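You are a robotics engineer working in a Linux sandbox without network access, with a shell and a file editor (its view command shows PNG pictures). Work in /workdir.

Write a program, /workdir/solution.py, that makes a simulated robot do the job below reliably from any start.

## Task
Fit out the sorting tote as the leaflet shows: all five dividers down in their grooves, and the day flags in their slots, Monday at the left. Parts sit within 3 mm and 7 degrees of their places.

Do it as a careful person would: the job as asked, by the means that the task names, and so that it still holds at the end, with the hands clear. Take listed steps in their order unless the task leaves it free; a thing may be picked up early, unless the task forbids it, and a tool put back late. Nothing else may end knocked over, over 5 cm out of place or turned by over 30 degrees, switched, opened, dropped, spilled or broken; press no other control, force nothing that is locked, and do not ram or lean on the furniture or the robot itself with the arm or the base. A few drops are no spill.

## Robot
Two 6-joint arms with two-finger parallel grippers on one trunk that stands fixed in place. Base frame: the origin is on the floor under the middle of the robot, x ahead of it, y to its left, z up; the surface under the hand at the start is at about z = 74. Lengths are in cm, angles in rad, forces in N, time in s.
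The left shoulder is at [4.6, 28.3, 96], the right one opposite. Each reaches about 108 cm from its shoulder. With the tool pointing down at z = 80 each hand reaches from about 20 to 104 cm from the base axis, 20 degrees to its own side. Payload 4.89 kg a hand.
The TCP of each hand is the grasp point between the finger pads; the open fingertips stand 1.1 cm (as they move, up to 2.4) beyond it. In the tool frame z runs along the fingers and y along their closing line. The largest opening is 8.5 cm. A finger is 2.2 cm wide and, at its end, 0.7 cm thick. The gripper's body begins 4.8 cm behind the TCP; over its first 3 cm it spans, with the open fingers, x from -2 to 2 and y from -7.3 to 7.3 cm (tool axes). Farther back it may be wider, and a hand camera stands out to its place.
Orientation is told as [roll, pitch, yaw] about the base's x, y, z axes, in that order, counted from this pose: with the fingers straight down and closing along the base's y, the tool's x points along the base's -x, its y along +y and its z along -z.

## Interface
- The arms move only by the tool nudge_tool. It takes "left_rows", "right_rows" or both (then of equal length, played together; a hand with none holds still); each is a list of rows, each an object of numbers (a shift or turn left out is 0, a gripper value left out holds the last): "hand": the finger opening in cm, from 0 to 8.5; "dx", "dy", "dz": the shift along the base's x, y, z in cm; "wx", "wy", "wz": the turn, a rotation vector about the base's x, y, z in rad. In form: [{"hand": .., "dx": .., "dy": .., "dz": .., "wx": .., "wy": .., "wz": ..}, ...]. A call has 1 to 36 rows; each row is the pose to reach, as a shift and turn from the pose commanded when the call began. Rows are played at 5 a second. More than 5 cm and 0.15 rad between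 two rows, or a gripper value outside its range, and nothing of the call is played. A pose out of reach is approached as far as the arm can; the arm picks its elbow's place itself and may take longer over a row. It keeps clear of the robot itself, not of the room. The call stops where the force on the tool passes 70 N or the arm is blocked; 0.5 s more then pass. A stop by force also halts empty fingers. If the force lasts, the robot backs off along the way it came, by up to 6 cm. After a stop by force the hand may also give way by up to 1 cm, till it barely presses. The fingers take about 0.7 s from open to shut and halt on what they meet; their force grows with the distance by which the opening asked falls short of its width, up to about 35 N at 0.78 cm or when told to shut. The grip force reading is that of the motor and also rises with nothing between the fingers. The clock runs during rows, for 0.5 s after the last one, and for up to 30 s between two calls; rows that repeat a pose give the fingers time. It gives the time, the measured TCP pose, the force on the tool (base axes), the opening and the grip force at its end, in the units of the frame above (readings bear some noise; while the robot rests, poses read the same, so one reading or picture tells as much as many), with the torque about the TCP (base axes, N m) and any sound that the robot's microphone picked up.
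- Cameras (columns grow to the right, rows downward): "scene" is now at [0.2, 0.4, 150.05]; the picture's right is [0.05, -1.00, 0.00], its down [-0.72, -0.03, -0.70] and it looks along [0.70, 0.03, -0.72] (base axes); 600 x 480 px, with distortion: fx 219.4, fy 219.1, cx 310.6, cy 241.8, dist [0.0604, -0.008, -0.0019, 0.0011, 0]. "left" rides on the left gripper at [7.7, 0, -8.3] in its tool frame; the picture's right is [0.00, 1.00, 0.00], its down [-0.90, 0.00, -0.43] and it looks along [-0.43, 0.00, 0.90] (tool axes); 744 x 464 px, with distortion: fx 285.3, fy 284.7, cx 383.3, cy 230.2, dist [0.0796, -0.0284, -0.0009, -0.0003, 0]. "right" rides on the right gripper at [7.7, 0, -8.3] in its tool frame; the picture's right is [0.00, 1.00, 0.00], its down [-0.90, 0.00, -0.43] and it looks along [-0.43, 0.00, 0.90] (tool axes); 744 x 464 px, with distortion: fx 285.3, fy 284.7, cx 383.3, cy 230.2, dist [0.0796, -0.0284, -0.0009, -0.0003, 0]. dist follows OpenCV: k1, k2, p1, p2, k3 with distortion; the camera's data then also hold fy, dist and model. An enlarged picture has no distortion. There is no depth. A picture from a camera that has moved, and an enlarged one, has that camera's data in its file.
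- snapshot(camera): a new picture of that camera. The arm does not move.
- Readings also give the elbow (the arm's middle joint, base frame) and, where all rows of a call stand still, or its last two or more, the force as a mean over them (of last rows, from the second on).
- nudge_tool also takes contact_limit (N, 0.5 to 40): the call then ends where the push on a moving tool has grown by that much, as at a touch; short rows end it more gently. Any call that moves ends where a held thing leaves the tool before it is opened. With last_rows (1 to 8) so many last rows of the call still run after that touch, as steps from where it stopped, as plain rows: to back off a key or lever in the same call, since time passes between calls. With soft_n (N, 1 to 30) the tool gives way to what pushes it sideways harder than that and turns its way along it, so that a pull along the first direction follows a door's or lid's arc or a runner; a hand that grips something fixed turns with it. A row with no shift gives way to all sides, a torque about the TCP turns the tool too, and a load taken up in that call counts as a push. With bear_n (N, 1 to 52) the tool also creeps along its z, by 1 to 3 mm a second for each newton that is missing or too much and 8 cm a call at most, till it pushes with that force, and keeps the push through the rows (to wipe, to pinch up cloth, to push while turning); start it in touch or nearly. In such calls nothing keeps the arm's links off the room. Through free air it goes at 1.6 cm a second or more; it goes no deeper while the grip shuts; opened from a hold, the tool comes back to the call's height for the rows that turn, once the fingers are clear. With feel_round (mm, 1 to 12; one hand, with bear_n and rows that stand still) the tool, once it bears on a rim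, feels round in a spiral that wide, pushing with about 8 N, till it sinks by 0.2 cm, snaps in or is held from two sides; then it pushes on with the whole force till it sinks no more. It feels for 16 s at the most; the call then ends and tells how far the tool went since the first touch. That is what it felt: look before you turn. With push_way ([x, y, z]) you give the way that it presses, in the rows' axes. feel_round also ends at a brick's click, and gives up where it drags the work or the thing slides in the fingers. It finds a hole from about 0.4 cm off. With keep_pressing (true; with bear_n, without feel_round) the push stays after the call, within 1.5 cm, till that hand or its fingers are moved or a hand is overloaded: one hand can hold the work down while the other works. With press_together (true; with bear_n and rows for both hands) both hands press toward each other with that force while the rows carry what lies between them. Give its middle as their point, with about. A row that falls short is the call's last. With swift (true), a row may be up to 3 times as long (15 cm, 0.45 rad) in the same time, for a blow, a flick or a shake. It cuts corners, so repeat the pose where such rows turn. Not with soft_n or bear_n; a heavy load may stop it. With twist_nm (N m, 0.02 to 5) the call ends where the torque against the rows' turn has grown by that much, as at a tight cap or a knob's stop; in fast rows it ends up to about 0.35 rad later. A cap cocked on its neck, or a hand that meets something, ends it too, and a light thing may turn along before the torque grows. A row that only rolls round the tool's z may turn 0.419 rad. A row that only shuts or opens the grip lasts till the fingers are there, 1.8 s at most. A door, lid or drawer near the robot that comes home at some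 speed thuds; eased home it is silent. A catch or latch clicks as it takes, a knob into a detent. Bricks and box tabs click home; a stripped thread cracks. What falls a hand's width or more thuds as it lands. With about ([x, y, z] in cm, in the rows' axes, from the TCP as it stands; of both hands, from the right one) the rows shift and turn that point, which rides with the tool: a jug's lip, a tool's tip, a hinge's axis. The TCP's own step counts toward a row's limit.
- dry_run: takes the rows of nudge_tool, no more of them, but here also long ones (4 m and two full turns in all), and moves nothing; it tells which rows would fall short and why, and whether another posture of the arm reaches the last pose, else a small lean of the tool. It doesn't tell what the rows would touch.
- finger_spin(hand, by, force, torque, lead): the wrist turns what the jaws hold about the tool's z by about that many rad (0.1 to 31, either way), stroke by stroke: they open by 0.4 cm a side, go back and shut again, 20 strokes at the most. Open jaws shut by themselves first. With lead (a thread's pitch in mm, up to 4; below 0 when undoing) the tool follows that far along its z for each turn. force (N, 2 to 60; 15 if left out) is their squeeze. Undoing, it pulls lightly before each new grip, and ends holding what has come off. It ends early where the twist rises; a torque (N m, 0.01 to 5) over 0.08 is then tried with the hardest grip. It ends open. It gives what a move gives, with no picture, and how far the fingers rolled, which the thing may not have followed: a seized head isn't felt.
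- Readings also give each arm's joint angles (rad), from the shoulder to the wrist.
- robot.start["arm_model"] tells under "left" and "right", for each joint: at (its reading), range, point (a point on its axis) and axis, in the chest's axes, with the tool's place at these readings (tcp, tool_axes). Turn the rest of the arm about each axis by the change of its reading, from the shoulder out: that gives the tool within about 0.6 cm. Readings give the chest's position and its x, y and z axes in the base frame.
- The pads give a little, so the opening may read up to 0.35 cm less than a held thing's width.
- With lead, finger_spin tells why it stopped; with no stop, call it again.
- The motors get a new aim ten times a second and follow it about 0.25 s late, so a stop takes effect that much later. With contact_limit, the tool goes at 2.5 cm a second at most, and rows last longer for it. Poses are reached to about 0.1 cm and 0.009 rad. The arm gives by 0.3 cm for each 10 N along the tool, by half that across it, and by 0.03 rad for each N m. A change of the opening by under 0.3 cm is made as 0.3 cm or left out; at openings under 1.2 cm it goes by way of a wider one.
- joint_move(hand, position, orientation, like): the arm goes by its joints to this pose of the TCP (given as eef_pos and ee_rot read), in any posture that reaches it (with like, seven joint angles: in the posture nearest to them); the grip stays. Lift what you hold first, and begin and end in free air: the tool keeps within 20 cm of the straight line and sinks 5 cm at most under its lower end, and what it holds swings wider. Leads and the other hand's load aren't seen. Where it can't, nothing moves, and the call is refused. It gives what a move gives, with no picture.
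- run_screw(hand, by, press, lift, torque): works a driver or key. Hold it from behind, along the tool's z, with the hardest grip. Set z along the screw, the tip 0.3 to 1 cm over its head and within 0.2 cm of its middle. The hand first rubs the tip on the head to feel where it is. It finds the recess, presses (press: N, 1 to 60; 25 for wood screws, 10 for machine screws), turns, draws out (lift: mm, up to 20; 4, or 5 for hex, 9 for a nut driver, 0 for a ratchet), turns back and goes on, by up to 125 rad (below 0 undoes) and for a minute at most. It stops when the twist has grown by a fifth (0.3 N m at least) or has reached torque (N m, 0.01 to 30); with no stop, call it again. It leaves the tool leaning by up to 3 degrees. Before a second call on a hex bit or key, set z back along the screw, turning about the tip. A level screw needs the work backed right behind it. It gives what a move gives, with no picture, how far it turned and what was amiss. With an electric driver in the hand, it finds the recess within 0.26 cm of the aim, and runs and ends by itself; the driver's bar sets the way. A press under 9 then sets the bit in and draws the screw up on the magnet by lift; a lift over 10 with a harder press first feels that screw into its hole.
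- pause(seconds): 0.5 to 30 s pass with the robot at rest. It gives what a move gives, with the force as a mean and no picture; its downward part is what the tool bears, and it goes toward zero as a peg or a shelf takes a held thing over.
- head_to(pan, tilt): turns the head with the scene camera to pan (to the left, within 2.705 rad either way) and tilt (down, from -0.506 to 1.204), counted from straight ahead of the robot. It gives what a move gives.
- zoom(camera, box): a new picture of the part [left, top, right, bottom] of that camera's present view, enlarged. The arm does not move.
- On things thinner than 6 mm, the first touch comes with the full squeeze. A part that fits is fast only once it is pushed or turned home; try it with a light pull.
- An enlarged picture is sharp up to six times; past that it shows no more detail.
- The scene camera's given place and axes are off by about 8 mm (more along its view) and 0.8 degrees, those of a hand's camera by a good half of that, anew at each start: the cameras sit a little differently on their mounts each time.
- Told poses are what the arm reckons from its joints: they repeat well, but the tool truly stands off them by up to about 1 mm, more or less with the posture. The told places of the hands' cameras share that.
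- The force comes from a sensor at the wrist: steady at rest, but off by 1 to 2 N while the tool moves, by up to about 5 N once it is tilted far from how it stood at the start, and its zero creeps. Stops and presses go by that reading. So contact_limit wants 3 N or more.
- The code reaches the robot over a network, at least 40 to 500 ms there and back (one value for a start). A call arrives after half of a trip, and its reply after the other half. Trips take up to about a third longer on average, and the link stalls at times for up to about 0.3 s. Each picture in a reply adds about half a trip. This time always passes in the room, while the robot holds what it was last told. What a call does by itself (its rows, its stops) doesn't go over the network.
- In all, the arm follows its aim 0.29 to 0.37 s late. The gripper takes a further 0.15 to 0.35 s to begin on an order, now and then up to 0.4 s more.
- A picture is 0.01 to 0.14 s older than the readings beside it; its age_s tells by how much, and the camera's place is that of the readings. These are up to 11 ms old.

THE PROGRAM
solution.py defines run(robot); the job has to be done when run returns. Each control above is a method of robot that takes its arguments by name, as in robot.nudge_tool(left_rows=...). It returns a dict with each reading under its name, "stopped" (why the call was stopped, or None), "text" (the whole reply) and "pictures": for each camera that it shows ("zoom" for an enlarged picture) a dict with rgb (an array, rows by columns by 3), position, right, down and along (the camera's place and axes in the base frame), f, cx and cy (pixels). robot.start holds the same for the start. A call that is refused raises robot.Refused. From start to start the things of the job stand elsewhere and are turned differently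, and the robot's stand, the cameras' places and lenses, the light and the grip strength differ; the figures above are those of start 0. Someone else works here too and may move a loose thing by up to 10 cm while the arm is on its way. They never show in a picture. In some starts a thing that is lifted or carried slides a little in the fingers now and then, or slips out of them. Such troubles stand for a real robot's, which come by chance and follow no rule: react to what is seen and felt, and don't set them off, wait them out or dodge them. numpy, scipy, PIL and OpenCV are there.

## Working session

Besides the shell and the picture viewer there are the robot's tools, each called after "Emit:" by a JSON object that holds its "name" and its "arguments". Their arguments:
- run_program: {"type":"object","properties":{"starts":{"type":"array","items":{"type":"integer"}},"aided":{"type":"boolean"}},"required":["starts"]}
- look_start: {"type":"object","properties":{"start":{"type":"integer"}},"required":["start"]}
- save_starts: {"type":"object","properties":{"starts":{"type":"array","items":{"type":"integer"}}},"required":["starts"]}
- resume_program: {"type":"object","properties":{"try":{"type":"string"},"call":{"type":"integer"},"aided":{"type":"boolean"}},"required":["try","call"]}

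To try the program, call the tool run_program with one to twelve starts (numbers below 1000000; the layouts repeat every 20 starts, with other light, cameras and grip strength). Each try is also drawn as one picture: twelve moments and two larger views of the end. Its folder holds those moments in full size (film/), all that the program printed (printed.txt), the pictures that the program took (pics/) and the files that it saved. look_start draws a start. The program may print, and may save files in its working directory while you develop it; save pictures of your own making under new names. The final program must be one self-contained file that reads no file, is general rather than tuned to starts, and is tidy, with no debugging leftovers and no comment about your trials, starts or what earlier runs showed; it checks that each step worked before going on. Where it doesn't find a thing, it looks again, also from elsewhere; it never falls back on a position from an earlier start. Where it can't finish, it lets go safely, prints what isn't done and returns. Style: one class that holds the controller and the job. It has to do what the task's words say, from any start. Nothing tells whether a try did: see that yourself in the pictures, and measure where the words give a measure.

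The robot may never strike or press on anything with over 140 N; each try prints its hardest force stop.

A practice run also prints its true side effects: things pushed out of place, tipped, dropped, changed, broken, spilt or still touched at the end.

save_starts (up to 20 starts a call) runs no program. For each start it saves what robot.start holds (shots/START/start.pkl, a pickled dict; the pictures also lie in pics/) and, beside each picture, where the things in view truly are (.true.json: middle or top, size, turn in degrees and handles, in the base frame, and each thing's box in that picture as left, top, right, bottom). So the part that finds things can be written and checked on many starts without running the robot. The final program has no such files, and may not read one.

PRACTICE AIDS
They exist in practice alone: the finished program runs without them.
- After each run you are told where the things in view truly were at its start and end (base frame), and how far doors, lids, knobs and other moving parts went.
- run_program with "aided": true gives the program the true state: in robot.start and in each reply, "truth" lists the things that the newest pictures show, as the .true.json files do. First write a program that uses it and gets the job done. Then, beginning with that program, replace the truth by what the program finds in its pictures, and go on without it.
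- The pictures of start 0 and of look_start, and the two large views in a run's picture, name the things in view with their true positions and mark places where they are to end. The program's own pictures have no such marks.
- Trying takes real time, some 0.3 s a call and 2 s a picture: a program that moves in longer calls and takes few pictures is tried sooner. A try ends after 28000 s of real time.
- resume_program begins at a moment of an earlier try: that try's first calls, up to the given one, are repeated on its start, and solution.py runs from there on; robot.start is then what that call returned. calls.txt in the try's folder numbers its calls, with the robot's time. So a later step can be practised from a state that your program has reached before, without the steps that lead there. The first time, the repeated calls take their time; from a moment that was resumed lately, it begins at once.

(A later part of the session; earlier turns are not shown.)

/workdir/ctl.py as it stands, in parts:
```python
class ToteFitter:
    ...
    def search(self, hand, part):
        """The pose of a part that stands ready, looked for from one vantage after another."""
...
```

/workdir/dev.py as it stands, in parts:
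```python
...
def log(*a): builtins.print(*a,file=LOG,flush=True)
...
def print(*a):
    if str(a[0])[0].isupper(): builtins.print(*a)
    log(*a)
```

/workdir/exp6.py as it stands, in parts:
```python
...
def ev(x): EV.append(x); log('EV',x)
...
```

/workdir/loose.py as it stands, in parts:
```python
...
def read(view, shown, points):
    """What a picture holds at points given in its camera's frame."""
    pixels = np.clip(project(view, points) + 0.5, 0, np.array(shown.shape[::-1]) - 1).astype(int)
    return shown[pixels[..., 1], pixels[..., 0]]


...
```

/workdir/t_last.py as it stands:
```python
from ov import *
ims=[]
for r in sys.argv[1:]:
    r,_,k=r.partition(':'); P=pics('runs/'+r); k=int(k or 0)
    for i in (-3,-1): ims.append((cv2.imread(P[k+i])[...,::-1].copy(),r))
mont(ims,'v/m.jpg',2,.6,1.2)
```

Emit:
{"name": "run_program", "arguments": {"starts": [0,4,5,8,10,13], "aided": true}}

```text
start 0: the program ran to its end; ended at 1110 s after 540 calls; force stops 0; side effects: none; picture: runs/018_start0/film.png
truly, at the start (base frame, cm): sorting tote middle [70.7, -1.7, 76.5], turned -91.0 degrees; long divider middle [73.9, 37.3, 77.8], turned -11.0 degrees; short divider middle [73.1, 33.4, 77.8], turned -11.0 degrees; short divider middle [72.4, 29.5, 77.8], turned -11.0 degrees; short divider middle [71.6, 25.5, 77.8], turned -11.0 degrees; short divider middle [70.8, 21.6, 77.8], turned -11.0 degrees; red day flag middle [70.3, -29.2, 77.0], turned -93.0 degrees; orange day flag middle [62.2, -31.9, 77.0], turned -93.0 degrees; yellow day flag middle [70.0, -35.4, 77.0], turned -93.0 degrees; green day flag middle [61.8, -38.0, 77.0], turned -93.0 degrees; purple day flag middle [62.5, -25.7, 77.0], turned -93.0 degrees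; divider stand middle [72.4, 29.5, 75.2], turned -101.0 degrees; return label middle [60.9, -54.5, 81.5], turned -90.0 degrees; flag stand middle [66.2, -32.1, 75.1], turned -93.0 degrees; label feeder middle [64.9, -54.5, 77.7], turned -90.0 degrees; charger box middle [48.3, -54.5, 75.0], turned -94.0 degrees
truly, at the end (base frame, cm): sorting tote middle [70.7, -1.7, 76.5], turned -91.0 degrees; long divider middle [59.5, 33.6, 77.3], turned -10.0 degrees; short divider middle [73.2, 33.6, 77.8], turned -11.0 degrees; short divider middle [72.3, 29.2, 77.8], turned -11.0 degrees; short divider middle [71.6, 25.5, 77.8], turned -11.0 degrees; short divider middle [70.8, 21.6, 77.8], turned -11.0 degrees; red day flag middle [70.3, -29.2, 77.0], turned -93.0 degrees; orange day flag middle [62.2, -31.9, 77.0], turned -93.0 degrees; yellow day flag middle [70.0, -35.4, 77.0], turned -93.0 degrees; green day flag middle [61.8, -38.0, 77.0], turned -93.0 degrees; purple day flag middle [62.5, -25.7, 77.0], turned -93.0 degrees; return label middle [60.9, -54.5, 81.5], turned -90.0 degrees; folded orange t-shirt middle [48.4, 57.7, 77.0], turned -89.0 degrees; charger box middle [48.3, -54.5, 75.0], turned -94.0 degrees; folded orange t-shirt middle [48.9, 58.2, 75.0], turned -91.0 degrees; earphone box middle [38.3, -54.5, 74.9], turned -87.0 degrees
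lor drop17 takel nostray nostray nostray nostray nostray nostray nostray nostray nostray nostray nostray nostray nostray nostray False
Not done: long divider, short divider 1, short divider 2, short divider 3, short divider 4, red flag, orange flag, yellow flag, green flag, purple flag
real 1358 cpu 293

start 4: the program ran to its end; ended at 1614 s after 753 calls; force stops 0; side effects: sorter long on the floor; picture: runs/018_start4/film.png
truly, at the start (base frame, cm): sorting tote middle [58.7, 3.0, 76.5], turned -84.0 degrees; long divider middle [64.3, 43.0, 77.8], turned -8.0 degrees; short divider middle [63.8, 39.0, 77.8], turned -8.0 degrees; short divider middle [63.2, 35.1, 77.8], turned -8.0 degrees; short divider middle [62.7, 31.1, 77.8], turned -8.0 degrees; short divider middle [62.2, 27.1, 77.8], turned -8.0 degrees; red day flag middle [67.8, -24.4, 77.0], turned -88.0 degrees; orange day flag middle [59.9, -27.8, 77.0], turned -88.0 degrees; yellow day flag middle [68.0, -30.6, 77.0], turned -88.0 degrees; green day flag middle [60.2, -34.0, 77.0], turned -88.0 degrees; purple day flag middle [59.7, -21.6, 77.0], turned -88.0 degrees; flag stand middle [63.9, -27.6, 75.1], turned -88.0 degrees; divider stand middle [63.2, 35.1, 75.2], turned -98.0 degrees; leaflet middle [79.0, 0.6, 88.2], turned -91.0 degrees; return label middle [50.9, -49.5, 81.5], turned -90.0 degrees; label feeder middle [54.9, -49.5, 77.7], turned -90.0 degrees
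truly, at the end (base frame, cm): sorting tote middle [58.7, 3.0, 76.5], turned -84.0 degrees; long divider middle [21.9, 33.5, 0.2], turned -163.0 degrees; short divider middle [63.7, 38.8, 77.8], turned -7.0 degrees; short divider middle [63.2, 35.1, 77.8], turned -7.0 degrees; short divider middle [62.7, 31.1, 77.8], turned -7.0 degrees; short divider middle [62.2, 27.1, 77.8], turned -7.0 degrees; red day flag middle [67.8, -24.4, 77.0], turned -88.0 degrees; orange day flag middle [59.9, -27.8, 77.0], turned -88.0 degrees; yellow day flag middle [68.0, -30.6, 77.0], turned -88.0 degrees; green day flag middle [60.2, -34.0, 77.0], turned -88.0 degrees; purple day flag middle [59.7, -21.6, 77.0], turned -88.0 degrees; return label middle [50.9, -49.5, 81.5], turned -90.0 degrees; label feeder middle [54.9, -49.5, 77.7], turned -90.0 degrees; charger box middle [38.3, -49.5, 75.0], turned -94.0 degrees; folded orange t-shirt middle [38.4, 62.7, 77.0], turned -89.0 degrees; divider stand middle [63.2, 35.1, 75.2], turned -97.0 degrees
truly, parts that move: brown mailer left inner wall turns from 90 (shut) to 0 (open) degrees: 0 at the start, 0 to 0 on the way, 0 at the end
lor drop15 takel nostray stray(e6.3,t48/48,z77.5) takel6.0 taker over insert-FAIL nostray nostray nostray nostray nostray nostray nostray nostray nostray nostray nostray nostray False
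Not done: long divider, short divider 1, short divider 2, short divider 3, short divider 4, red flag, orange flag, yellow flag, green flag, purple flag
real 1942 cpu 352

start 5: the program ran to its end; ended at 1970 s after 943 calls; force stops 3, the hardest at 81 N; side effects: none; picture: runs/018_start5/film.png
truly, at the start (base frame, cm): sorting tote middle [56.3, 5.7, 76.5], turned -87.0 degrees; long divider middle [66.1, 44.6, 77.8], turned -5.0 degrees; short divider middle [65.7, 40.6, 77.8], turned -5.0 degrees; short divider middle [65.4, 36.6, 77.8], turned -5.0 degrees; short divider middle [65.0, 32.7, 77.8], turned -5.0 degrees; short divider middle [64.6, 28.7, 77.8], turned -5.0 degrees; red day flag middle [61.3, -21.0, 77.0], turned -59.0 degrees; orange day flag middle [56.0, -27.8, 77.0], turned -59.0 degrees; yellow day flag middle [64.5, -26.4, 77.0], turned -59.0 degrees; green day flag middle [59.2, -33.1, 77.0], turned -59.0 degrees; purple day flag middle [52.8, -22.5, 77.0], turned -59.0 degrees; divider stand middle [65.4, 36.6, 75.2], turned -95.0 degrees; flag stand middle [59.4, -25.8, 75.1], turned -59.0 degrees; leaflet middle [79.9, -4.2, 88.2], turned -85.0 degrees; label feeder middle [54.9, -49.5, 77.7], turned -90.0 degrees; return label middle [50.9, -49.5, 81.5], turned -90.0 degrees
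truly, at the end (base frame, cm): sorting tote middle [55.6, 5.9, 76.5], turned -88.0 degrees; long divider middle [54.8, 5.9, 77.4], turned -88.0 degrees; short divider middle [54.3, 15.2, 77.4], turned 2.0 degrees; short divider middle [54.6, 9.0, 77.4], turned 2.0 degrees; short divider middle [54.9, 2.8, 77.4], turned 2.0 degrees; short divider middle [55.1, -3.4, 77.4], turned 2.0 degrees; red day flag middle [62.2, 18.6, 79.7], turned 92.0 degrees; orange day flag middle [62.5, 12.5, 79.7], turned -88.0 degrees; yellow day flag middle [62.8, 6.2, 79.7], turned -88.0 degrees; green day flag middle [62.3, -42.4, 74.4], turned -165.0 degrees; purple day flag middle [52.8, -22.5, 77.0], turned -59.0 degrees; return label middle [50.7, -49.5, 81.5], turned -88.0 degrees; label feeder middle [54.7, -49.3, 77.7], turned -88.0 degrees; charger box middle [38.3, -49.5, 75.0], turned -94.0 degrees; folded orange t-shirt middle [38.3, 62.7, 77.0], turned -89.0 degrees; folded orange t-shirt middle [38.9, 63.3, 75.0], turned -91.0 degrees
truly, parts that move: brown mailer left inner wall turns from 90 (shut) to 0 (open) degrees: 0 at the start, 0 to 0 on the way, 0 at the end
sh1 stand-8,3 stray(e48.3,t160/0,z77.8) drag nostray takel True
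sh2 drop19 takel stray(e0.1,t57/57,z75.8) drag stray(e0.0,t90/90,z74.2) drag stray(e0.0,t90/90,z74.2) takel6.0 taker over True
sh3 takel tote-2,1 True
sh4 drop13 takel stray(e0.1,t90/90,z75.6) takel6.0-FAIL stray(e0.2,t90/90,z74.2) takel6.0 taker over True
reg drop16 taker stray(e0.2,t90/89,z74.4) drag stray(e0.1,t90/90,z74.4) drag stray(e0.1,t90/90,z74.4) taker3.8 takel over True
org taker tote-6,-1 True
yeg stand-4,-1 nostray taker True
grg drop10 taker stray(e0.2,t90/90,z74.4) taker3.8-FAIL stray(e0.1,t90/90,z74.4) taker3.8-FAIL stray(e0.1,t90/90,z74.4) drag stray(e0.1,t90/90,z74.4) drag stray(e0.1,t90/90,z74.4) taker3.8-FAIL stray(e0.2,t90/90,z74.4) taker3.8-FAIL stray(e0.1,t90/90,z74.4) drag False
Not done: green flag, purple flag
real 2327 cpu 175

start 8: the program ran to its end; ended at 1309 s after 640 calls; force stops 0; side effects: none; picture: runs/018_start8/film.png
truly, at the start (base frame, cm): sorting tote middle [64.9, -6.6, 76.5], turned -92.0 degrees; long divider middle [68.3, 29.2, 77.8], turned -1.0 degrees; short divider middle [68.2, 25.2, 77.8], turned -1.0 degrees; short divider middle [68.1, 21.2, 77.8], turned -1.0 degrees; short divider middle [68.0, 17.2, 77.8], turned -1.0 degrees; short divider middle [67.9, 13.2, 77.8], turned -1.0 degrees; red day flag middle [64.7, -34.3, 77.0], turned -95.0 degrees; orange day flag middle [56.5, -36.8, 77.0], turned -95.0 degrees; yellow day flag middle [64.2, -40.5, 77.0], turned -95.0 degrees; green day flag middle [56.0, -42.9, 77.0], turned -95.0 degrees; purple day flag middle [57.0, -30.6, 77.0], turned -95.0 degrees; return label middle [55.9, -59.5, 81.5], turned -90.0 degrees; label feeder middle [59.9, -59.5, 77.7], turned -90.0 degrees; flag stand middle [60.5, -37.1, 75.1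], turned -95.0 degrees; divider stand middle [68.1, 21.2, 75.2], turned -91.0 degrees; charger box middle [43.3, -59.5, 75.0], turned -94.0 degrees
truly, at the end (base frame, cm): sorting tote middle [64.2, -6.3, 76.5], turned -92.0 degrees; long divider middle [63.4, -6.3, 77.4], turned -92.0 degrees; short divider middle [63.5, -3.1, 77.4], turned -2.0 degrees; short divider middle [63.0, -15.6, 77.4], turned -2.0 degrees; short divider middle [63.3, -9.4, 77.4], turned -2.0 degrees; short divider middle [63.7, 3.0, 77.4], turned -2.0 degrees; red day flag middle [71.9, 5.8, 79.7], turned -92.0 degrees; orange day flag middle [71.6, -0.3, 79.7], turned 88.0 degrees; yellow day flag middle [71.4, -6.5, 79.7], turned 88.0 degrees; green day flag middle [71.2, -12.7, 79.7], turned -92.0 degrees; purple day flag middle [70.9, -18.9, 79.7], turned -92.0 degrees; return label middle [55.9, -59.5, 81.5], turned -90.0 degrees; folded orange t-shirt middle [43.4, 52.7, 77.0], turned -89.0 degrees; folded orange t-shirt middle [43.9, 53.2, 75.0], turned -91.0 degrees; label feeder middle [59.9, -59.5, 77.7], turned -90.0 degrees; charger box middle [43.3, -59.5, 75.0], turned -94.0 degrees
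sh1 takel tote-3,0 True
sh2 drop11 takel stray(e0.1,t0/1,z77.8) takel True
sh3 drop19 takel stray(e0.0,t44/44,z78.7) takel6.0 taker over True
reg stand-3,-5 nostray taker True
org drop19 taker stray(e0.1,t90/90,z74.4) taker3.8-FAIL stray(e0.1,t90/90,z74.4) taker3.8 takel over True
yeg drop12 taker stray(e0.1,t90/90,z74.4) taker3.8 takel over True
grg stand-2,-1 nostray taker True
pug taker tote-2,-2 True
The tote is fitted out.
real 1590 cpu 76

start 10: the program ran to its end; ended at 1596 s after 699 calls; force stops 0; side effects: none; picture: runs/018_start10/film.png
truly, at the start (base frame, cm): sorting tote middle [66.7, -6.8, 76.5], turned -90.0 degrees; long divider middle [70.1, 33.4, 77.8], turned 1.0 degrees; short divider middle [70.2, 29.4, 77.8], turned 1.0 degrees; short divider middle [70.2, 25.4, 77.8], turned 1.0 degrees; short divider middle [70.3, 21.4, 77.8], turned 1.0 degrees; short divider middle [70.3, 17.4, 77.8], turned 1.0 degrees; red day flag middle [72.2, -31.1, 77.0], turned -82.0 degrees; orange day flag middle [64.8, -35.3, 77.0], turned -82.0 degrees; yellow day flag middle [73.1, -37.2, 77.0], turned -82.0 degrees; green day flag middle [65.6, -41.4, 77.0], turned -82.0 degrees; purple day flag middle [63.9, -29.1, 77.0], turned -82.0 degrees; divider stand middle [70.2, 25.4, 75.2], turned -89.0 degrees; flag stand middle [68.7, -34.7, 75.1], turned -82.0 degrees; leaflet middle [86.6, -5.7, 88.2], turned -91.0 degrees; return label middle [55.9, -59.5, 81.5], turned -90.0 degrees; label feeder middle [59.9, -59.5, 77.7], turned -90.0 degrees
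truly, at the end (base frame, cm): sorting tote middle [66.0, -6.6, 76.5], turned -90.0 degrees; long divider middle [65.2, -6.6, 77.4], turned -90.0 degrees; short divider middle [65.2, 2.7, 77.4], turned -1.0 degrees; short divider middle [65.2, -3.5, 77.4], turned 0.0 degrees; short divider middle [65.1, -9.7, 77.4], turned 0.0 degrees; short divider middle [65.1, -15.9, 77.4], turned 0.0 degrees; red day flag middle [73.3, 5.8, 79.7], turned -90.0 degrees; orange day flag middle [65.1, -24.5, 74.8], turned -140.0 degrees; yellow day flag middle [72.9, -37.1, 77.0], turned -81.0 degrees; green day flag middle [65.5, -41.4, 77.0], turned -81.0 degrees; purple day flag middle [63.5, -29.2, 77.0], turned -81.0 degrees; return label middle [55.9, -59.5, 81.5], turned -90.0 degrees; folded orange t-shirt middle [43.3, 52.7, 77.0], turned -89.0 degrees; folded orange t-shirt middle [43.9, 53.3, 75.0], turned -91.0 degrees; label feeder middle [59.9, -59.5, 77.7], turned -90.0 degrees; charger box middle [43.3, -59.5, 75.0], turned -94.0 degrees
lor takel tote-0,6 insert-FAIL nostray takel True
sh1 drop9 takel stray(e0.1,t0/0,z77.8) takel True
sh3 drop11 takel stray(e0.1,t48/48,z78.0) takel True
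sh4 stand-7,-0 stray(e7.7,t16/0,z77.4) drag stray(e14.6,t161/0,z77.4) drag nostray takel True
reg drop21 taker stray(e0.2,t90/90,z74.4) drag stray(e0.0,t90/90,z74.4) takel3.8 taker over True
org drop17 taker stray(e0.1,t75/74,z74.9) drag stray(e0.1,t79/77,z74.8) drag stray(e0.1,t79/77,z74.8) drag stray(e0.0,t79/77,z74.8) drag stray(e0.0,t79/77,z74.8) drag stray(e0.0,t79/77,z74.8) drag stray(e0.0,t78/77,z74.8) drag False
Not done: orange flag, yellow flag, green flag, purple flag
real 1888 cpu 184

start 13: the program ran to its end; ended at 1219 s after 664 calls; force stops 0; side effects: none; picture: runs/018_start13/film.png
truly, at the start (base frame, cm): sorting tote middle [62.1, -2.0, 76.5], turned -90.0 degrees; long divider middle [70.9, 35.5, 77.8], turned -16.0 degrees; short divider middle [69.8, 31.7, 77.8], turned -16.0 degrees; short divider middle [68.7, 27.8, 77.8], turned -16.0 degrees; short divider middle [67.6, 24.0, 77.8], turned -16.0 degrees; short divider middle [66.5, 20.1, 77.8], turned -16.0 degrees; red day flag middle [68.7, -29.4, 77.0], turned -114.0 degrees; orange day flag middle [60.1, -29.0, 77.0], turned -114.0 degrees; yellow day flag middle [66.2, -35.1, 77.0], turned -114.0 degrees; green day flag middle [57.6, -34.7, 77.0], turned -114.0 degrees; purple day flag middle [62.6, -23.4, 77.0], turned -114.0 degrees; divider stand middle [68.7, 27.8, 75.2], turned -106.0 degrees; return label middle [55.9, -54.5, 81.5], turned -90.0 degrees; label feeder middle [59.9, -54.5, 77.7], turned -90.0 degrees; leaflet middle [83.3, -5.8, 88.2], turned -88.0 degrees; flag stand middle [63.8, -30.6, 75.1], turned -114.0 degrees
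truly, at the end (base frame, cm): sorting tote middle [61.3, -1.6, 76.5], turned -90.0 degrees; long divider middle [60.5, -1.6, 77.4], turned -90.0 degrees; short divider middle [60.6, 7.7, 77.4], turned 0.0 degrees; short divider middle [60.5, 1.5, 77.4], turned 0.0 degrees; short divider middle [60.5, -10.9, 77.4], turned 0.0 degrees; short divider middle [60.5, -4.7, 77.4], turned 0.0 degrees; red day flag middle [68.6, 10.8, 79.7], turned -90.0 degrees; orange day flag middle [68.6, 4.6, 79.7], turned 89.0 degrees; yellow day flag middle [68.6, -1.6, 79.7], turned -90.0 degrees; green day flag middle [68.6, -7.8, 79.7], turned 90.0 degrees; purple day flag middle [68.5, -14.0, 79.7], turned -90.0 degrees; return label middle [55.9, -54.5, 81.5], turned -90.0 degrees; folded orange t-shirt middle [43.4, 57.7, 77.0], turned -89.0 degrees; label feeder middle [59.9, -54.5, 77.7], turned -90.0 degrees; charger box middle [43.3, -54.5, 75.0], turned -94.0 degrees; folded orange t-shirt middle [43.9, 58.2, 75.0], turned -91.0 degrees
lor stand-4,2 takel True
sh2 drop19 takel nostray takel True
sh4 drop12 takel stray(e0.1,t10/10,z78.2) takel True
reg stand-4,1 nostray taker True
org drop20 taker stray(e0.1,t90/90,z74.4) drag stray(e0.1,t90/90,z74.4) taker3.8 takel over True
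yeg taker tote-5,-2 True
grg drop12 taker stray(e0.3,t90/90,z75.2) drag stray(e0.2,t90/90,z75.2) drag stray(e0.3,t90/90,z75.2) taker3.8 takel over True
pug taker tote-0,-3 True
The tote is fitted out.
real 1599 cpu 101
```

```bash
cd /workdir; cat > ev.sh <<'E'
#!/bin/bash
# ev.sh run pattern lines minshare
f=runs/$1/log.txt; n=$(grep -n "$2" $f | head -1 | cut -d: -f1)
tail -n +$n $f | grep -v "^  #\|reach\|  rel\|meeting\|put_down" | sed 's/ sp \[.*//; s/ d\[[^]]*\]//; s/held \[.*//' | awk -v m=${4:-0.4} '{ok=1; for(i=1;i<=NF;i++) if($i=="share" && $(i+1)<m) ok=0; if(ok) print}' | head -$3 | cut -c1-135
E
chmod +x ev.sh; ./ev.sh 018_start0 DROPPED 28 0.35; echo; ./ev.sh 018_start4 DROPPED 45 0.45
```

```text
DROPPED
> carry long divider = False 
> bring long divider = False 
> obtain long divider = False 
 fit33 [15] tote blue [70.65 -1.73 74.01 | -0.000 0.000 -0.018] seen 193 share 1.00 span 1.0
> find_tote  = obj 
> find_leaflet  = [82.65 -2.74 74.22 | 0.310 0.010 1.522] 
> survey  = list5 
 fit49 [16, 17, 18, 19, 20] long grey [60.40 35.49 75.12 | 0.730 -0.191 -0.178] seen 1630 share 0.67 span 1.0
 fit50 [16, 17, 18, 19, 20] long grey [58.88 31.70 79.50 | 2.411 0.189 2.964] seen 1320 share 0.55 span 1.0
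 fit51 [16, 17, 18, 19, 20] long grey [60.40 35.49 75.12 | 0.730 -0.191 -0.178] seen 1631 share 0.67 span 1.0
 fit52 [16, 17, 18, 19, 20] long grey [58.88 31.70 79.50 | 2.411 0.189 2.964] seen 1320 share 0.55 span 1.0
> find_stray long divider = None 
EV nostray
 fit57 [21, 22] long grey [63.57 22.88 74.79 | -0.019 0.000 -0.196] seen 390 share 0.42 span 0.6
 fit58 [21, 22] long grey [69.65 21.68 74.79 | -0.019 0.000 -0.196] seen 412 share 0.40 span 0.8
 fit59 [21, 22] long grey [75.70 20.47 74.79 | -0.019 -0.000 -0.196] seen 411 share 0.50 span 0.9
 fit60 [21, 22] long grey [63.33 27.13 74.81 | 0.001 -0.000 -0.195] seen 383 share 0.41 span 0.5
 fit62 [21, 22] long grey [74.55 24.92 74.79 | 0.002 0.000 -0.195] seen 338 share 0.35 span 0.6
 fit64 [21, 22] long grey [81.77 32.16 74.78 | -0.016 -0.002 -0.195] seen 263 share 0.35 span 0.6
 fit66 [22, 23] long grey [62.53 23.22 74.80 | -0.001 -0.000 -0.195] seen 336 share 0.41 span 0.5
 fit69 [22, 23] long grey [61.61 27.48 74.80 | 0.001 -0.000 -0.195] seen 328 share 0.44 span 0.4
 fit70 [22, 23] long grey [67.68 26.28 74.80 | 0.001 0.000 -0.194] seen 354 share 0.38 span 0.5
 fit71 [22, 23] long grey [73.75 25.08 74.80 | 0.001 0.000 -0.195] seen 350 share 0.37 span 0.5
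 fit94 [24, 25] long grey [79.24 19.95 74.80 | 0.001 -0.000 -0.196] seen 305 share 0.37 span 0.7
 fit105 [25, 26] long grey [56.55 43.77 74.80 | 0.022 0.000 0.001] seen 293 share 0.41 span 0.9
 fit108 [25, 26] long grey [78.42 43.31 74.71 | 0.012 -0.006 -0.004] seen 394 share 0.41 span 1.0
 fit109 [25, 26] long grey [84.71 43.31 74.71 | 0.011 -0.006 -0.003] seen 267 share 0.37 span 0.9

DROPPED
> carry long divider = False 
> bring long divider = False 
> obtain long divider = False 
 fit27 [15] tote blue [58.63 3.02 74.00 | 0.000 0.000 0.099] seen 193 share 1.00 span 1.0
> find_tote  = obj 
> find_leaflet  = [71.46 0.90 74.35 | 0.310 0.016 1.536] 
> survey  = list5 
 fit43 [16, 17, 18, 19, 20] long grey [53.40 44.13 75.59 | 0.827 -0.166 0.008] seen 1912 share 0.74 span 1.0
 fit44 [16, 17, 18, 19, 20] long grey [52.75 39.71 79.58 | 2.314 0.167 -3.134] seen 1609 share 0.61 span 1.0
 fit45 [16, 17, 18, 19, 20] long grey [54.92 44.14 75.88 | 0.827 -0.168 0.007] seen 1394 share 0.56 span 1.0
 fit46 [16, 17, 18, 19, 20] long grey [55.08 39.73 80.00 | 2.314 0.168 -3.134] seen 1368 share 0.54 span 1.0
 fit47 [16, 17, 18, 19, 20] long grey [51.61 44.12 75.30 | 0.828 -0.168 0.007] seen 1377 share 0.52 span 1.0
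 fit48 [16, 17, 18, 19, 20] long grey [51.00 39.70 79.34 | 2.315 0.168 -3.134] seen 1363 share 0.51 span 1.0
> find_stray long divider = None 
EV nostray
 fit53 [21, 22] long grey [65.23 34.51 74.82 | -0.045 0.001 -0.132] seen 348 share 0.45 span 0.7
 fit59 [21, 22] long grey [64.32 26.80 74.82 | -0.008 0.000 -0.132] seen 365 share 0.50 span 0.8
 fit61 [22, 23] long grey [54.75 35.91 74.81 | -0.043 -0.000 -0.131] seen 382 share 0.45 span 0.6
 fit66 [22, 23] long grey [52.59 32.35 74.81 | -0.005 -0.000 -0.129] seen 390 share 0.48 span 0.4
 fit67 [22, 23] long grey [58.73 31.54 74.79 | -0.006 0.001 -0.131] seen 402 share 0.45 span 0.7
 fit68 [22, 23] long grey [64.85 30.74 74.80 | -0.006 0.001 -0.131] seen 396 share 0.45 span 0.6
 fit70 [22, 23] long grey [71.61 33.68 74.80 | -0.044 0.001 -0.132] seen 416 share 0.59 span 0.7
 fit71 [22, 23] long grey [75.40 33.17 74.81 | -0.045 0.000 -0.132] seen 305 share 0.51 span 0.5
 fit74 [22, 23] long grey [70.67 25.84 74.81 | -0.026 -0.001 -0.131] seen 320 share 0.50 span 0.5
 fit83 [23, 24] long grey [71.79 29.84 74.83 | -0.005 0.002 -0.131] seen 354 share 0.48 span 0.6
 fit97 [25, 26] long grey [50.85 48.35 74.71 | 0.043 -0.003 -0.002] seen 431 share 0.45 span 0.9
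> search long divider = None 
 fit126 [28] tote blue [58.64 3.02 74.00 | -0.000 0.000 0.099] seen 193 share 1.00 span 1.0
> find_tote  = obj 
> find_leaflet  = [71.45 0.90 74.35 | 0.310 0.016 1.535] 
> survey  = list5 
 fit141 [29, 30, 31, 32, 33] long grey [53.42 44.12 75.59 | 0.830 -0.168 0.007] seen 2044 share 0.83 span 1.0
 fit142 [29, 30, 31, 32, 33] long grey [52.77 39.69 79.58 | 2.312 0.169 -3.134] seen 1761 share 0.73 span 1.0
 fit143 [29, 30, 31, 32, 33] long grey [53.42 44.12 75.59 | 0.830 -0.168 0.007] seen 2043 share 0.83 span 1.0
 fit144 [29, 30, 31, 32, 33] long grey [52.77 39.69 79.58 | 2.312 0.169 -3.134] seen 1766 share 0.73 span 1.0
 fit145 [29, 30, 31, 32, 33] long grey [59.54 44.15 76.67 | 0.829 -0.170 0.007] seen 1509 share 0.66 span 0.8
 fit146 [29, 30, 31, 32, 33] long grey [59.06 39.74 80.63 | 2.312 0.169 -3.134] seen 1351 share 0.59 span 0.8
 fit147 [29, 30, 31, 32, 33] long grey [55.56 44.14 75.94 | 0.830 -0.168 0.008] seen 1451 share 0.62 span 1.0
 fit148 [29, 30, 31, 32, 33] long grey [55.20 39.72 79.97 | 2.312 0.168 -3.134] seen 1435 share 0.60 span 1.0
> survey  = list5 
 fit149 [34, 35, 36, 37, 38] long grey [59.56 44.19 76.70 | 0.827 -0.170 0.008] seen 1566 share 0.63 span 0.9
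 fit150 [34, 35, 36, 37, 38] long grey [53.45 44.14 75.61 | 0.828 -0.167 0.008] seen 2076 share 0.81 span 1.0
 fit151 [34, 35, 36, 37, 38] long grey [52.81 39.71 79.61 | 2.313 0.167 -3.133] seen 1752 share 0.68 span 1.0
 fit152 [34, 35, 36, 37, 38] long grey [59.56 44.19 76.70 | 0.827 -0.170 0.008] seen 1564 share 0.63 span 0.9
```

```bash
cd /workdir; cat > t_sh.py <<'E'
import re,glob,sys
# share and seen of the accepted stray fit, with its error
for f in sorted(sum((glob.glob(f'runs/{a}_*/log.txt') for a in sys.argv[1:]),[])):
    L=open(f).read().split('\n'); out=[]
    for i,l in enumerate(L):
        if l.startswith('EV stray'):
            j=i; fits=[]
            while not L[j].startswith('> survey'):
                m=re.search(r'\] (\w+) \w+ \[(\S+) (\S+) (\S+) .*seen (\d+) share (\S+) span (\S+)',L[j])
                if m and float(m[4])>73.3: fits.append((int(m[5])*float(m[6]),m[1],m[6],m[5],m[7]))
                j-=1
            b=max(fits); e=re.search(r'e([\d.]+)',l)[1]; o=f"{b[1][0]}{b[2]}/{b[3]}"+(f"!e{e},sp{b[4]}" if float(e)>.7 else '')
            if not out or out[-1][:4]!=o[:4]: out.append(o)
    print(f[5:-8],*out)
E
python3 t_sh.py 015 017 018
```

```text
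015_start1 s0.96/1247 f0.93/644 f0.65/516!e0.8,sp1.0
015_start12
015_start16 s0.95/1232
015_start18 s0.95/1097 f0.90/786 f0.87/757 f0.78/678
015_start3 s0.82/1153 s0.79/805 s0.82/834
015_start7 l0.79/1734 s0.90/1096
017_start12 l0.66/1616 s0.79/1123 f0.90/769 f0.89/762 f0.91/777
017_start16 s0.91/968 f0.67/542!e1.2,sp1.0 f0.81/456 f0.77/569 f0.80/594 f0.77/574
017_start2 s0.81/1056 f0.93/717 f0.89/699 f0.93/731
017_start3 s0.93/1317 s0.84/1224 s0.57/855!e20.4,sp1.0
017_start7 l0.80/1758 s0.92/1161 s0.86/1251 f0.92/343 f0.88/765
017_start9 s0.79/1154
018_start0
018_start10 s0.94/1168 s0.85/1234 s0.58/429!e7.7,sp1.0 s0.62/960!e14.6,sp1.0 f0.91/777 f0.83/725 f0.79/607 f0.81/504 f0.78/481
018_start13 s0.96/1415 f0.84/586 f0.71/562 f0.83/677 f0.91/568 f0.80/584
018_start4 l0.81/2076!e6.3,sp1.0
018_start5 s0.63/943!e48.3,sp1.0 s0.79/1081 s0.84/956 f0.91/792 f0.71/613
018_start8 s0.93/1078 s0.89/1054 f0.87/755
```

```bash
cd /workdir; python3 t_last.py 018_start10 018_start5; f=runs/018_start10/log.txt; n=$(grep -n "EV drop17" $f | tail -1 | cut -d: -f1); tail -n +$n $f | grep -B6 "> drag" | grep -v "TRUE\|travel" | head -14 | cut -c1-165; echo; grep -n "passed\|70 N\|blocked" runs/018_start5/log.txt | cut -c1-200 | head;  f=runs/018_start5/log.txt; n=$(grep -n "EV drop10" $f | tail -1 | cut -d: -f1); tail -n +$n $f | grep "STOP" | cut -c1-185
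```

```text
  #570 t1316.6 r n8 d(-2.88,1.01,0.00)  cl -> [64.05, -24.48, 77.76] [-0.005, -0.002, 0.995] F[2.7, -0.2, 4.8] T[-0.09, 0.27, -0.02] gap0.0  
  #571 t1319.3 r n8 d(-0.03,0.01,5.00)  cl -> [63.96, -24.47, 82.54] [-0.002, -0.002, 0.995] F[1.3, 0.5, -1.0] T[-0.06, 0.21, -0.02] gap0.0  
> drag orange flag = None held [-0.01 0.00 -4.63 | 0.000 0.000 0.000]
--
 fit534 [179, 180, 181, 182, 183] flag orange [65.87 -26.93 74.61 | -1.550 -0.562 0.177] d[-0.14 0.02 -0.03 | -0.038 0.029 0.216] seen 93 share 0.15 span 0.6 sp [0.0
 fit535 [179, 180, 181, 182, 183] flag orange [64.07 -25.14 73.05 | -0.866 0.051 -1.412] d[0.02 0.23 -0.14 | -0.073 0.065 -0.040] seen 57 share 0.09 span 0.8 sp [0.0
 fit536 [179, 180, 181, 182, 183] flag orange [65.52 -22.82 74.34 | -1.592 0.428 -3.019] d[-0.00 0.74 0.16 | 0.055 0.086 -0.346] seen 67 share 0.11 span 0.8 sp [0.02
> find_stray orange flag = [63.77 -22.95 74.39 | -1.376 -0.140 -2.437] held [-0.01 0.00 -4.63 | 0.000 0.000 0.000]
EV stray(e0.1,t79/77,z74.8)
> choices orange flag = list0 held [-0.01 0.00 -4.63 | 0.000 0.000 0.000]
> drag orange flag = None held [-0.01 0.00 -4.63 | 0.000 0.000 0.000]
--
 fit583 [190, 191, 192, 193, 194] flag orange [64.00 -26.03 73.89 | 0.968 0.325 2.259] d[0.05 0.01 -0.07 | 0.166 -0.039 -0.047] seen 152 share 0.24 span 1.0 sp [0.02
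 fit584 [190, 191, 192, 193, 194] flag orange [66.25 -26.14 75.47 | 1.996 0.549 -2.238] d[0.35 -0.33 0.13 | 0.076 -0.040 0.180] seen 128 share 0.20 span 0.8 sp [0.03

1751:  #773 t1649.1 r n3 d(0.01,-0.00,-4.50) 5.199999999999999 cl -> [63.48, -42.95, 83.33] [0.012, -0.003, 1.817] F[1.9, 1.8, 6.3] T[-0.17, -0.17, 0.07] gap6.12 STOP  the force on the tool passed its
1758:  #774 t1650.9 r n4 d(0.00,0.00,6.67)  cl -> [63.39, -42.96, 89.68] [0.004, -0.007, 1.817] F[-0.4, 0.2, 1.0] T[-0.06, -0.06, 0.02] gap7.63  stops so far: 1, the hardest at 70 N
1759:  #775 t1656.1 r n21 d(-15.45,-3.05,10.10)  cl -> [47.97, -45.98, 99.72] [-0.005, -0.002, 0.0] F[-0.5, 0.3, 1.8] T[-0.06, -0.08, 0.02] gap7.6  stops so far: 1, the hardest at 70 N
1777:  #777 t1659.2 r n4 d(5.44,-3.94,-0.92) 8.5 cl -> [53.39, -49.88, 98.8] [-0.005, 0.0, 0.0] F[-1.3, 0.7, 1.9] T[-0.13, -0.18, 0.02] gap8.51  stops so far: 1, the hardest at 70 N
1778:  #779 t1662.0 r n7 d(0.01,13.98,0.06) 8.5 cl -> [53.44, -35.92, 98.9] [-0.005, -0.002, 0.0] F[-0.6, -0.2, 1.8] T[0.01, -0.1, 0.02] gap8.51  stops so far: 1, the hardest at 70 N
1779:  #781 t1664.7 r n6 d(10.00,-0.00,0.03) 8.5 cl -> [63.42, -35.9, 98.92] [-0.005, -0.002, 0.0] F[-1.1, -0.5, 1.2] T[0.04, -0.15, 0.02] gap8.51  stops so far: 1, the hardest at 70 N
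1780:  #783 t1667.6 r n7 d(0.00,-14.01,0.02) 8.5 cl -> [63.39, -49.95, 98.98] [-0.002, -0.002, 0.0] F[-1.0, 0.6, 1.2] T[-0.12, -0.15, 0.02] gap8.51  stops so far: 1, the hardest at 70 N
1781:  #785 t1670.7 r n8 d(-15.42,3.94,1.01)  cl -> [48.04, -45.99, 99.95] [-0.003, -0.002, 0.002] F[-0.2, 0.5, 1.2] T[-0.1, -0.04, 0.02] gap8.51  stops so far: 1, the hardest at 70 N
1800:  #787 t1677.1 r n4 d(5.35,-3.94,-0.98) 8.5 cl -> [53.34, -49.96, 98.93] [-0.002, 0.004, 0.0] F[-1.4, 0.5, 1.5] T[-0.1, -0.2, 0.02] gap8.51  stops so far: 1, the hardest at 70 N
1801:  #789 t1680.0 r n7 d(0.01,14.01,0.02) 8.5 cl -> [53.38, -35.91, 98.99] [-0.002, 0.002, 0.0] F[-0.9, -0.1, 1.8] T[-0.02, -0.14, 0.01] gap8.51  stops so far: 1, the hardest at 70 N
  #773 t1649.1 r n3 d(0.01,-0.00,-4.50) 5.199999999999999 cl -> [63.48, -42.95, 83.33] [0.012, -0.003, 1.817] F[1.9, 1.8, 6.3] T[-0.17, -0.17, 0.07] gap6.12 STOP  the force on the tool 
  #805 t1712.0 r n13 d(-0.00,0.00,-4.51)  cl4 -> [63.45, -42.93, 77.24] [-0.005, -0.004, 0.0] F[-0.7, 0.7, 2.4] T[-0.1, -0.12, 0.03] gap0.0 STOP  the force on the tool changed by as muc
  #839 t1774.9 r n13 d(0.01,0.01,-4.51)  cl4 -> [62.77, -42.4, 77.21] [0.0, -0.002, 0.003] F[-0.5, 0.4, 3.1] T[-0.07, -0.08, 0.02] gap0.0 STOP  the force on the tool changed by as muc s
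  #874 t1838.2 r n3 d(0.00,0.00,-4.49) 5.199999999999999 cl -> [62.33, -42.35, 83.35] [-0.065, -0.008, -1.33] F[-1.6, 1.1, 7.7] T[-0.07, -0.05, -0.03] gap5.33 STOP  the force on the too
  #907 t1900.0 r n3 d(-0.00,0.01,-4.49) 5.199999999999999 cl -> [62.38, -42.41, 83.36] [0.058, 0.007, 1.808] F[0.2, 0.1, 3.8] T[-0.05, -0.06, 0.0] gap5.44 STOP  the force on the tool pa
  #939 t1961.2 r n13 d(-0.01,0.00,-4.52)  cl4 -> [62.55, -42.23, 77.24] [0.0, -0.004, 0.0] F[0.3, -0.5, 3.9] T[0.04, 0.0, -0.01] gap0.0 STOP  the force on the tool changed by as muc sto
```

View /workdir/v/m.jpg

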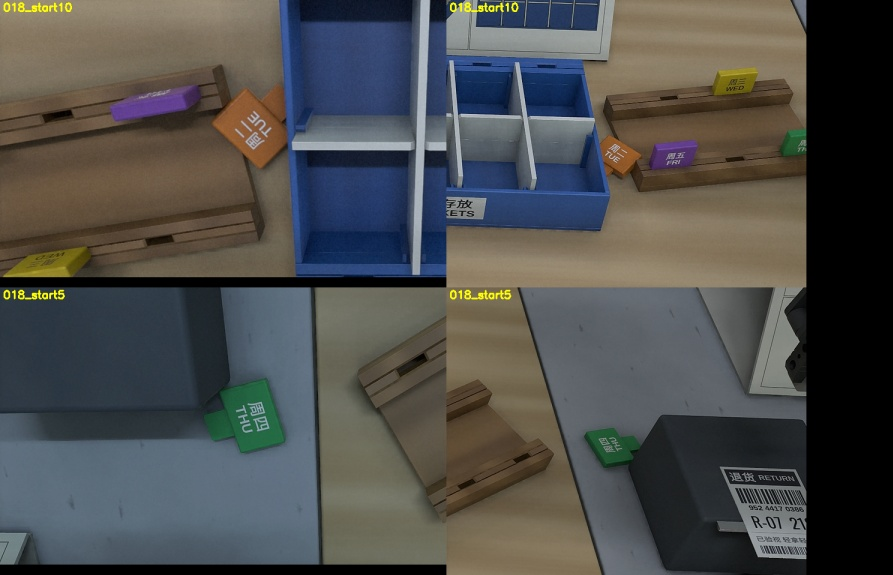

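```bash
cd /workdir; python3 - <<'E'
import re,glob,numpy as np
S=[]
for f in sorted(glob.glob('runs/01[02578]_*/log.txt')):
    L=open(f).read().split('\n'); moved=None
    for i,l in enumerate(L):
        if l.startswith('EV tote'): moved=l
        if l.startswith('> measure'):
            j=i-1
            while ' tote blue' not in L[j]: j-=1
            m=re.search(r'd\[(.*?)\].*seen (\d+) share (\S+) span (\S+) sp \[(.*)\]',L[j]); sp=[float(x) for x in m[5].split()]
            if moved: print(f[5:-8],moved,m[2],m[3],sp[:2],m[1][:18],l[10:]); moved=None
            else: S.append((int(m[2]),float(m[3]),sp[0],sp[1],f[5:-8]))
A=np.array([s[:4] for s in S]); print(len(A)); print(np.percentile(A,[0,1,5,50,95,99,100],axis=0).round(3))
print(sorted(S,key=lambda s:s[1])[:14])
E
```

```text
018_start10 EV tote-0,6 173 0.98 [0.032, 1.0] 0.38 0.01 -0.00 |   = True 
018_start13 EV tote-5,-2 0 0.00 [1.0, 1.0] 0.00 0.00 0.00 | -  = False 
018_start13 EV tote-0,-3 32 0.37 [0.047, 0.065] 0.34 0.05 -0.01 |   = False 
018_start5 EV tote-2,1 1 0.01 [0.648, 1.0] 0.23 -0.00 0.00 |   = False 
018_start5 EV tote-6,-1 0 0.00 [0.39, 0.281] 0.17 0.10 0.00 | 0  = False 
018_start8 EV tote-3,0 39 0.31 [1.0, 0.034] 0.00 -0.05 0.01 |   = False 
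018_start8 EV tote-2,-2 0 0.00 [0.065, 1.0] 0.16 -0.00 -0.00 |  = False 
385
[[0.0000e+00 0.0000e+00 2.8000e-02 2.5000e-02]
 [6.6680e+01 7.7800e-01 2.8000e-02 2.5000e-02]
 [7.9000e+01 8.7000e-01 2.8000e-02 3.0000e-02]
 [1.2500e+02 9.9000e-01 3.3000e-02 3.3000e-02]
 [1.7180e+02 1.0000e+00 3.6000e-02 5.3000e-02]
 [1.8832e+02 1.0000e+00 3.7000e-02 1.0000e+00]
 [2.1800e+02 1.0000e+00 1.0000e+00 1.0000e+00]]
[(0, 0.0, 1.0, 1.0, '017_start2'), (61, 0.37, 0.058, 0.281, '018_start10'), (53, 0.69, 0.028, 0.034, '010_start16'), (82, 0.77, 0.029, 0.036, '010_start9'), (98, 0.78, 0.033, 0.039, '010_start9'), (79, 0.79, 0.028, 0.034, '010_start4'), (65, 0.81, 0.032, 0.035, '018_start13'), (103, 0.82, 0.03, 0.03, '010_start4'), (95, 0.83, 0.03, 0.033, '010_start9'), (116, 0.83, 0.034, 0.04, '010_start9'), (70, 0.83, 0.028, 0.034, '018_start5'), (104, 0.84, 0.034, 0.038, '010_start4'), (100, 0.84, 0.034, 0.037, '010_start5'), (138, 0.84, 0.032, 0.053, '012_start6')]
```

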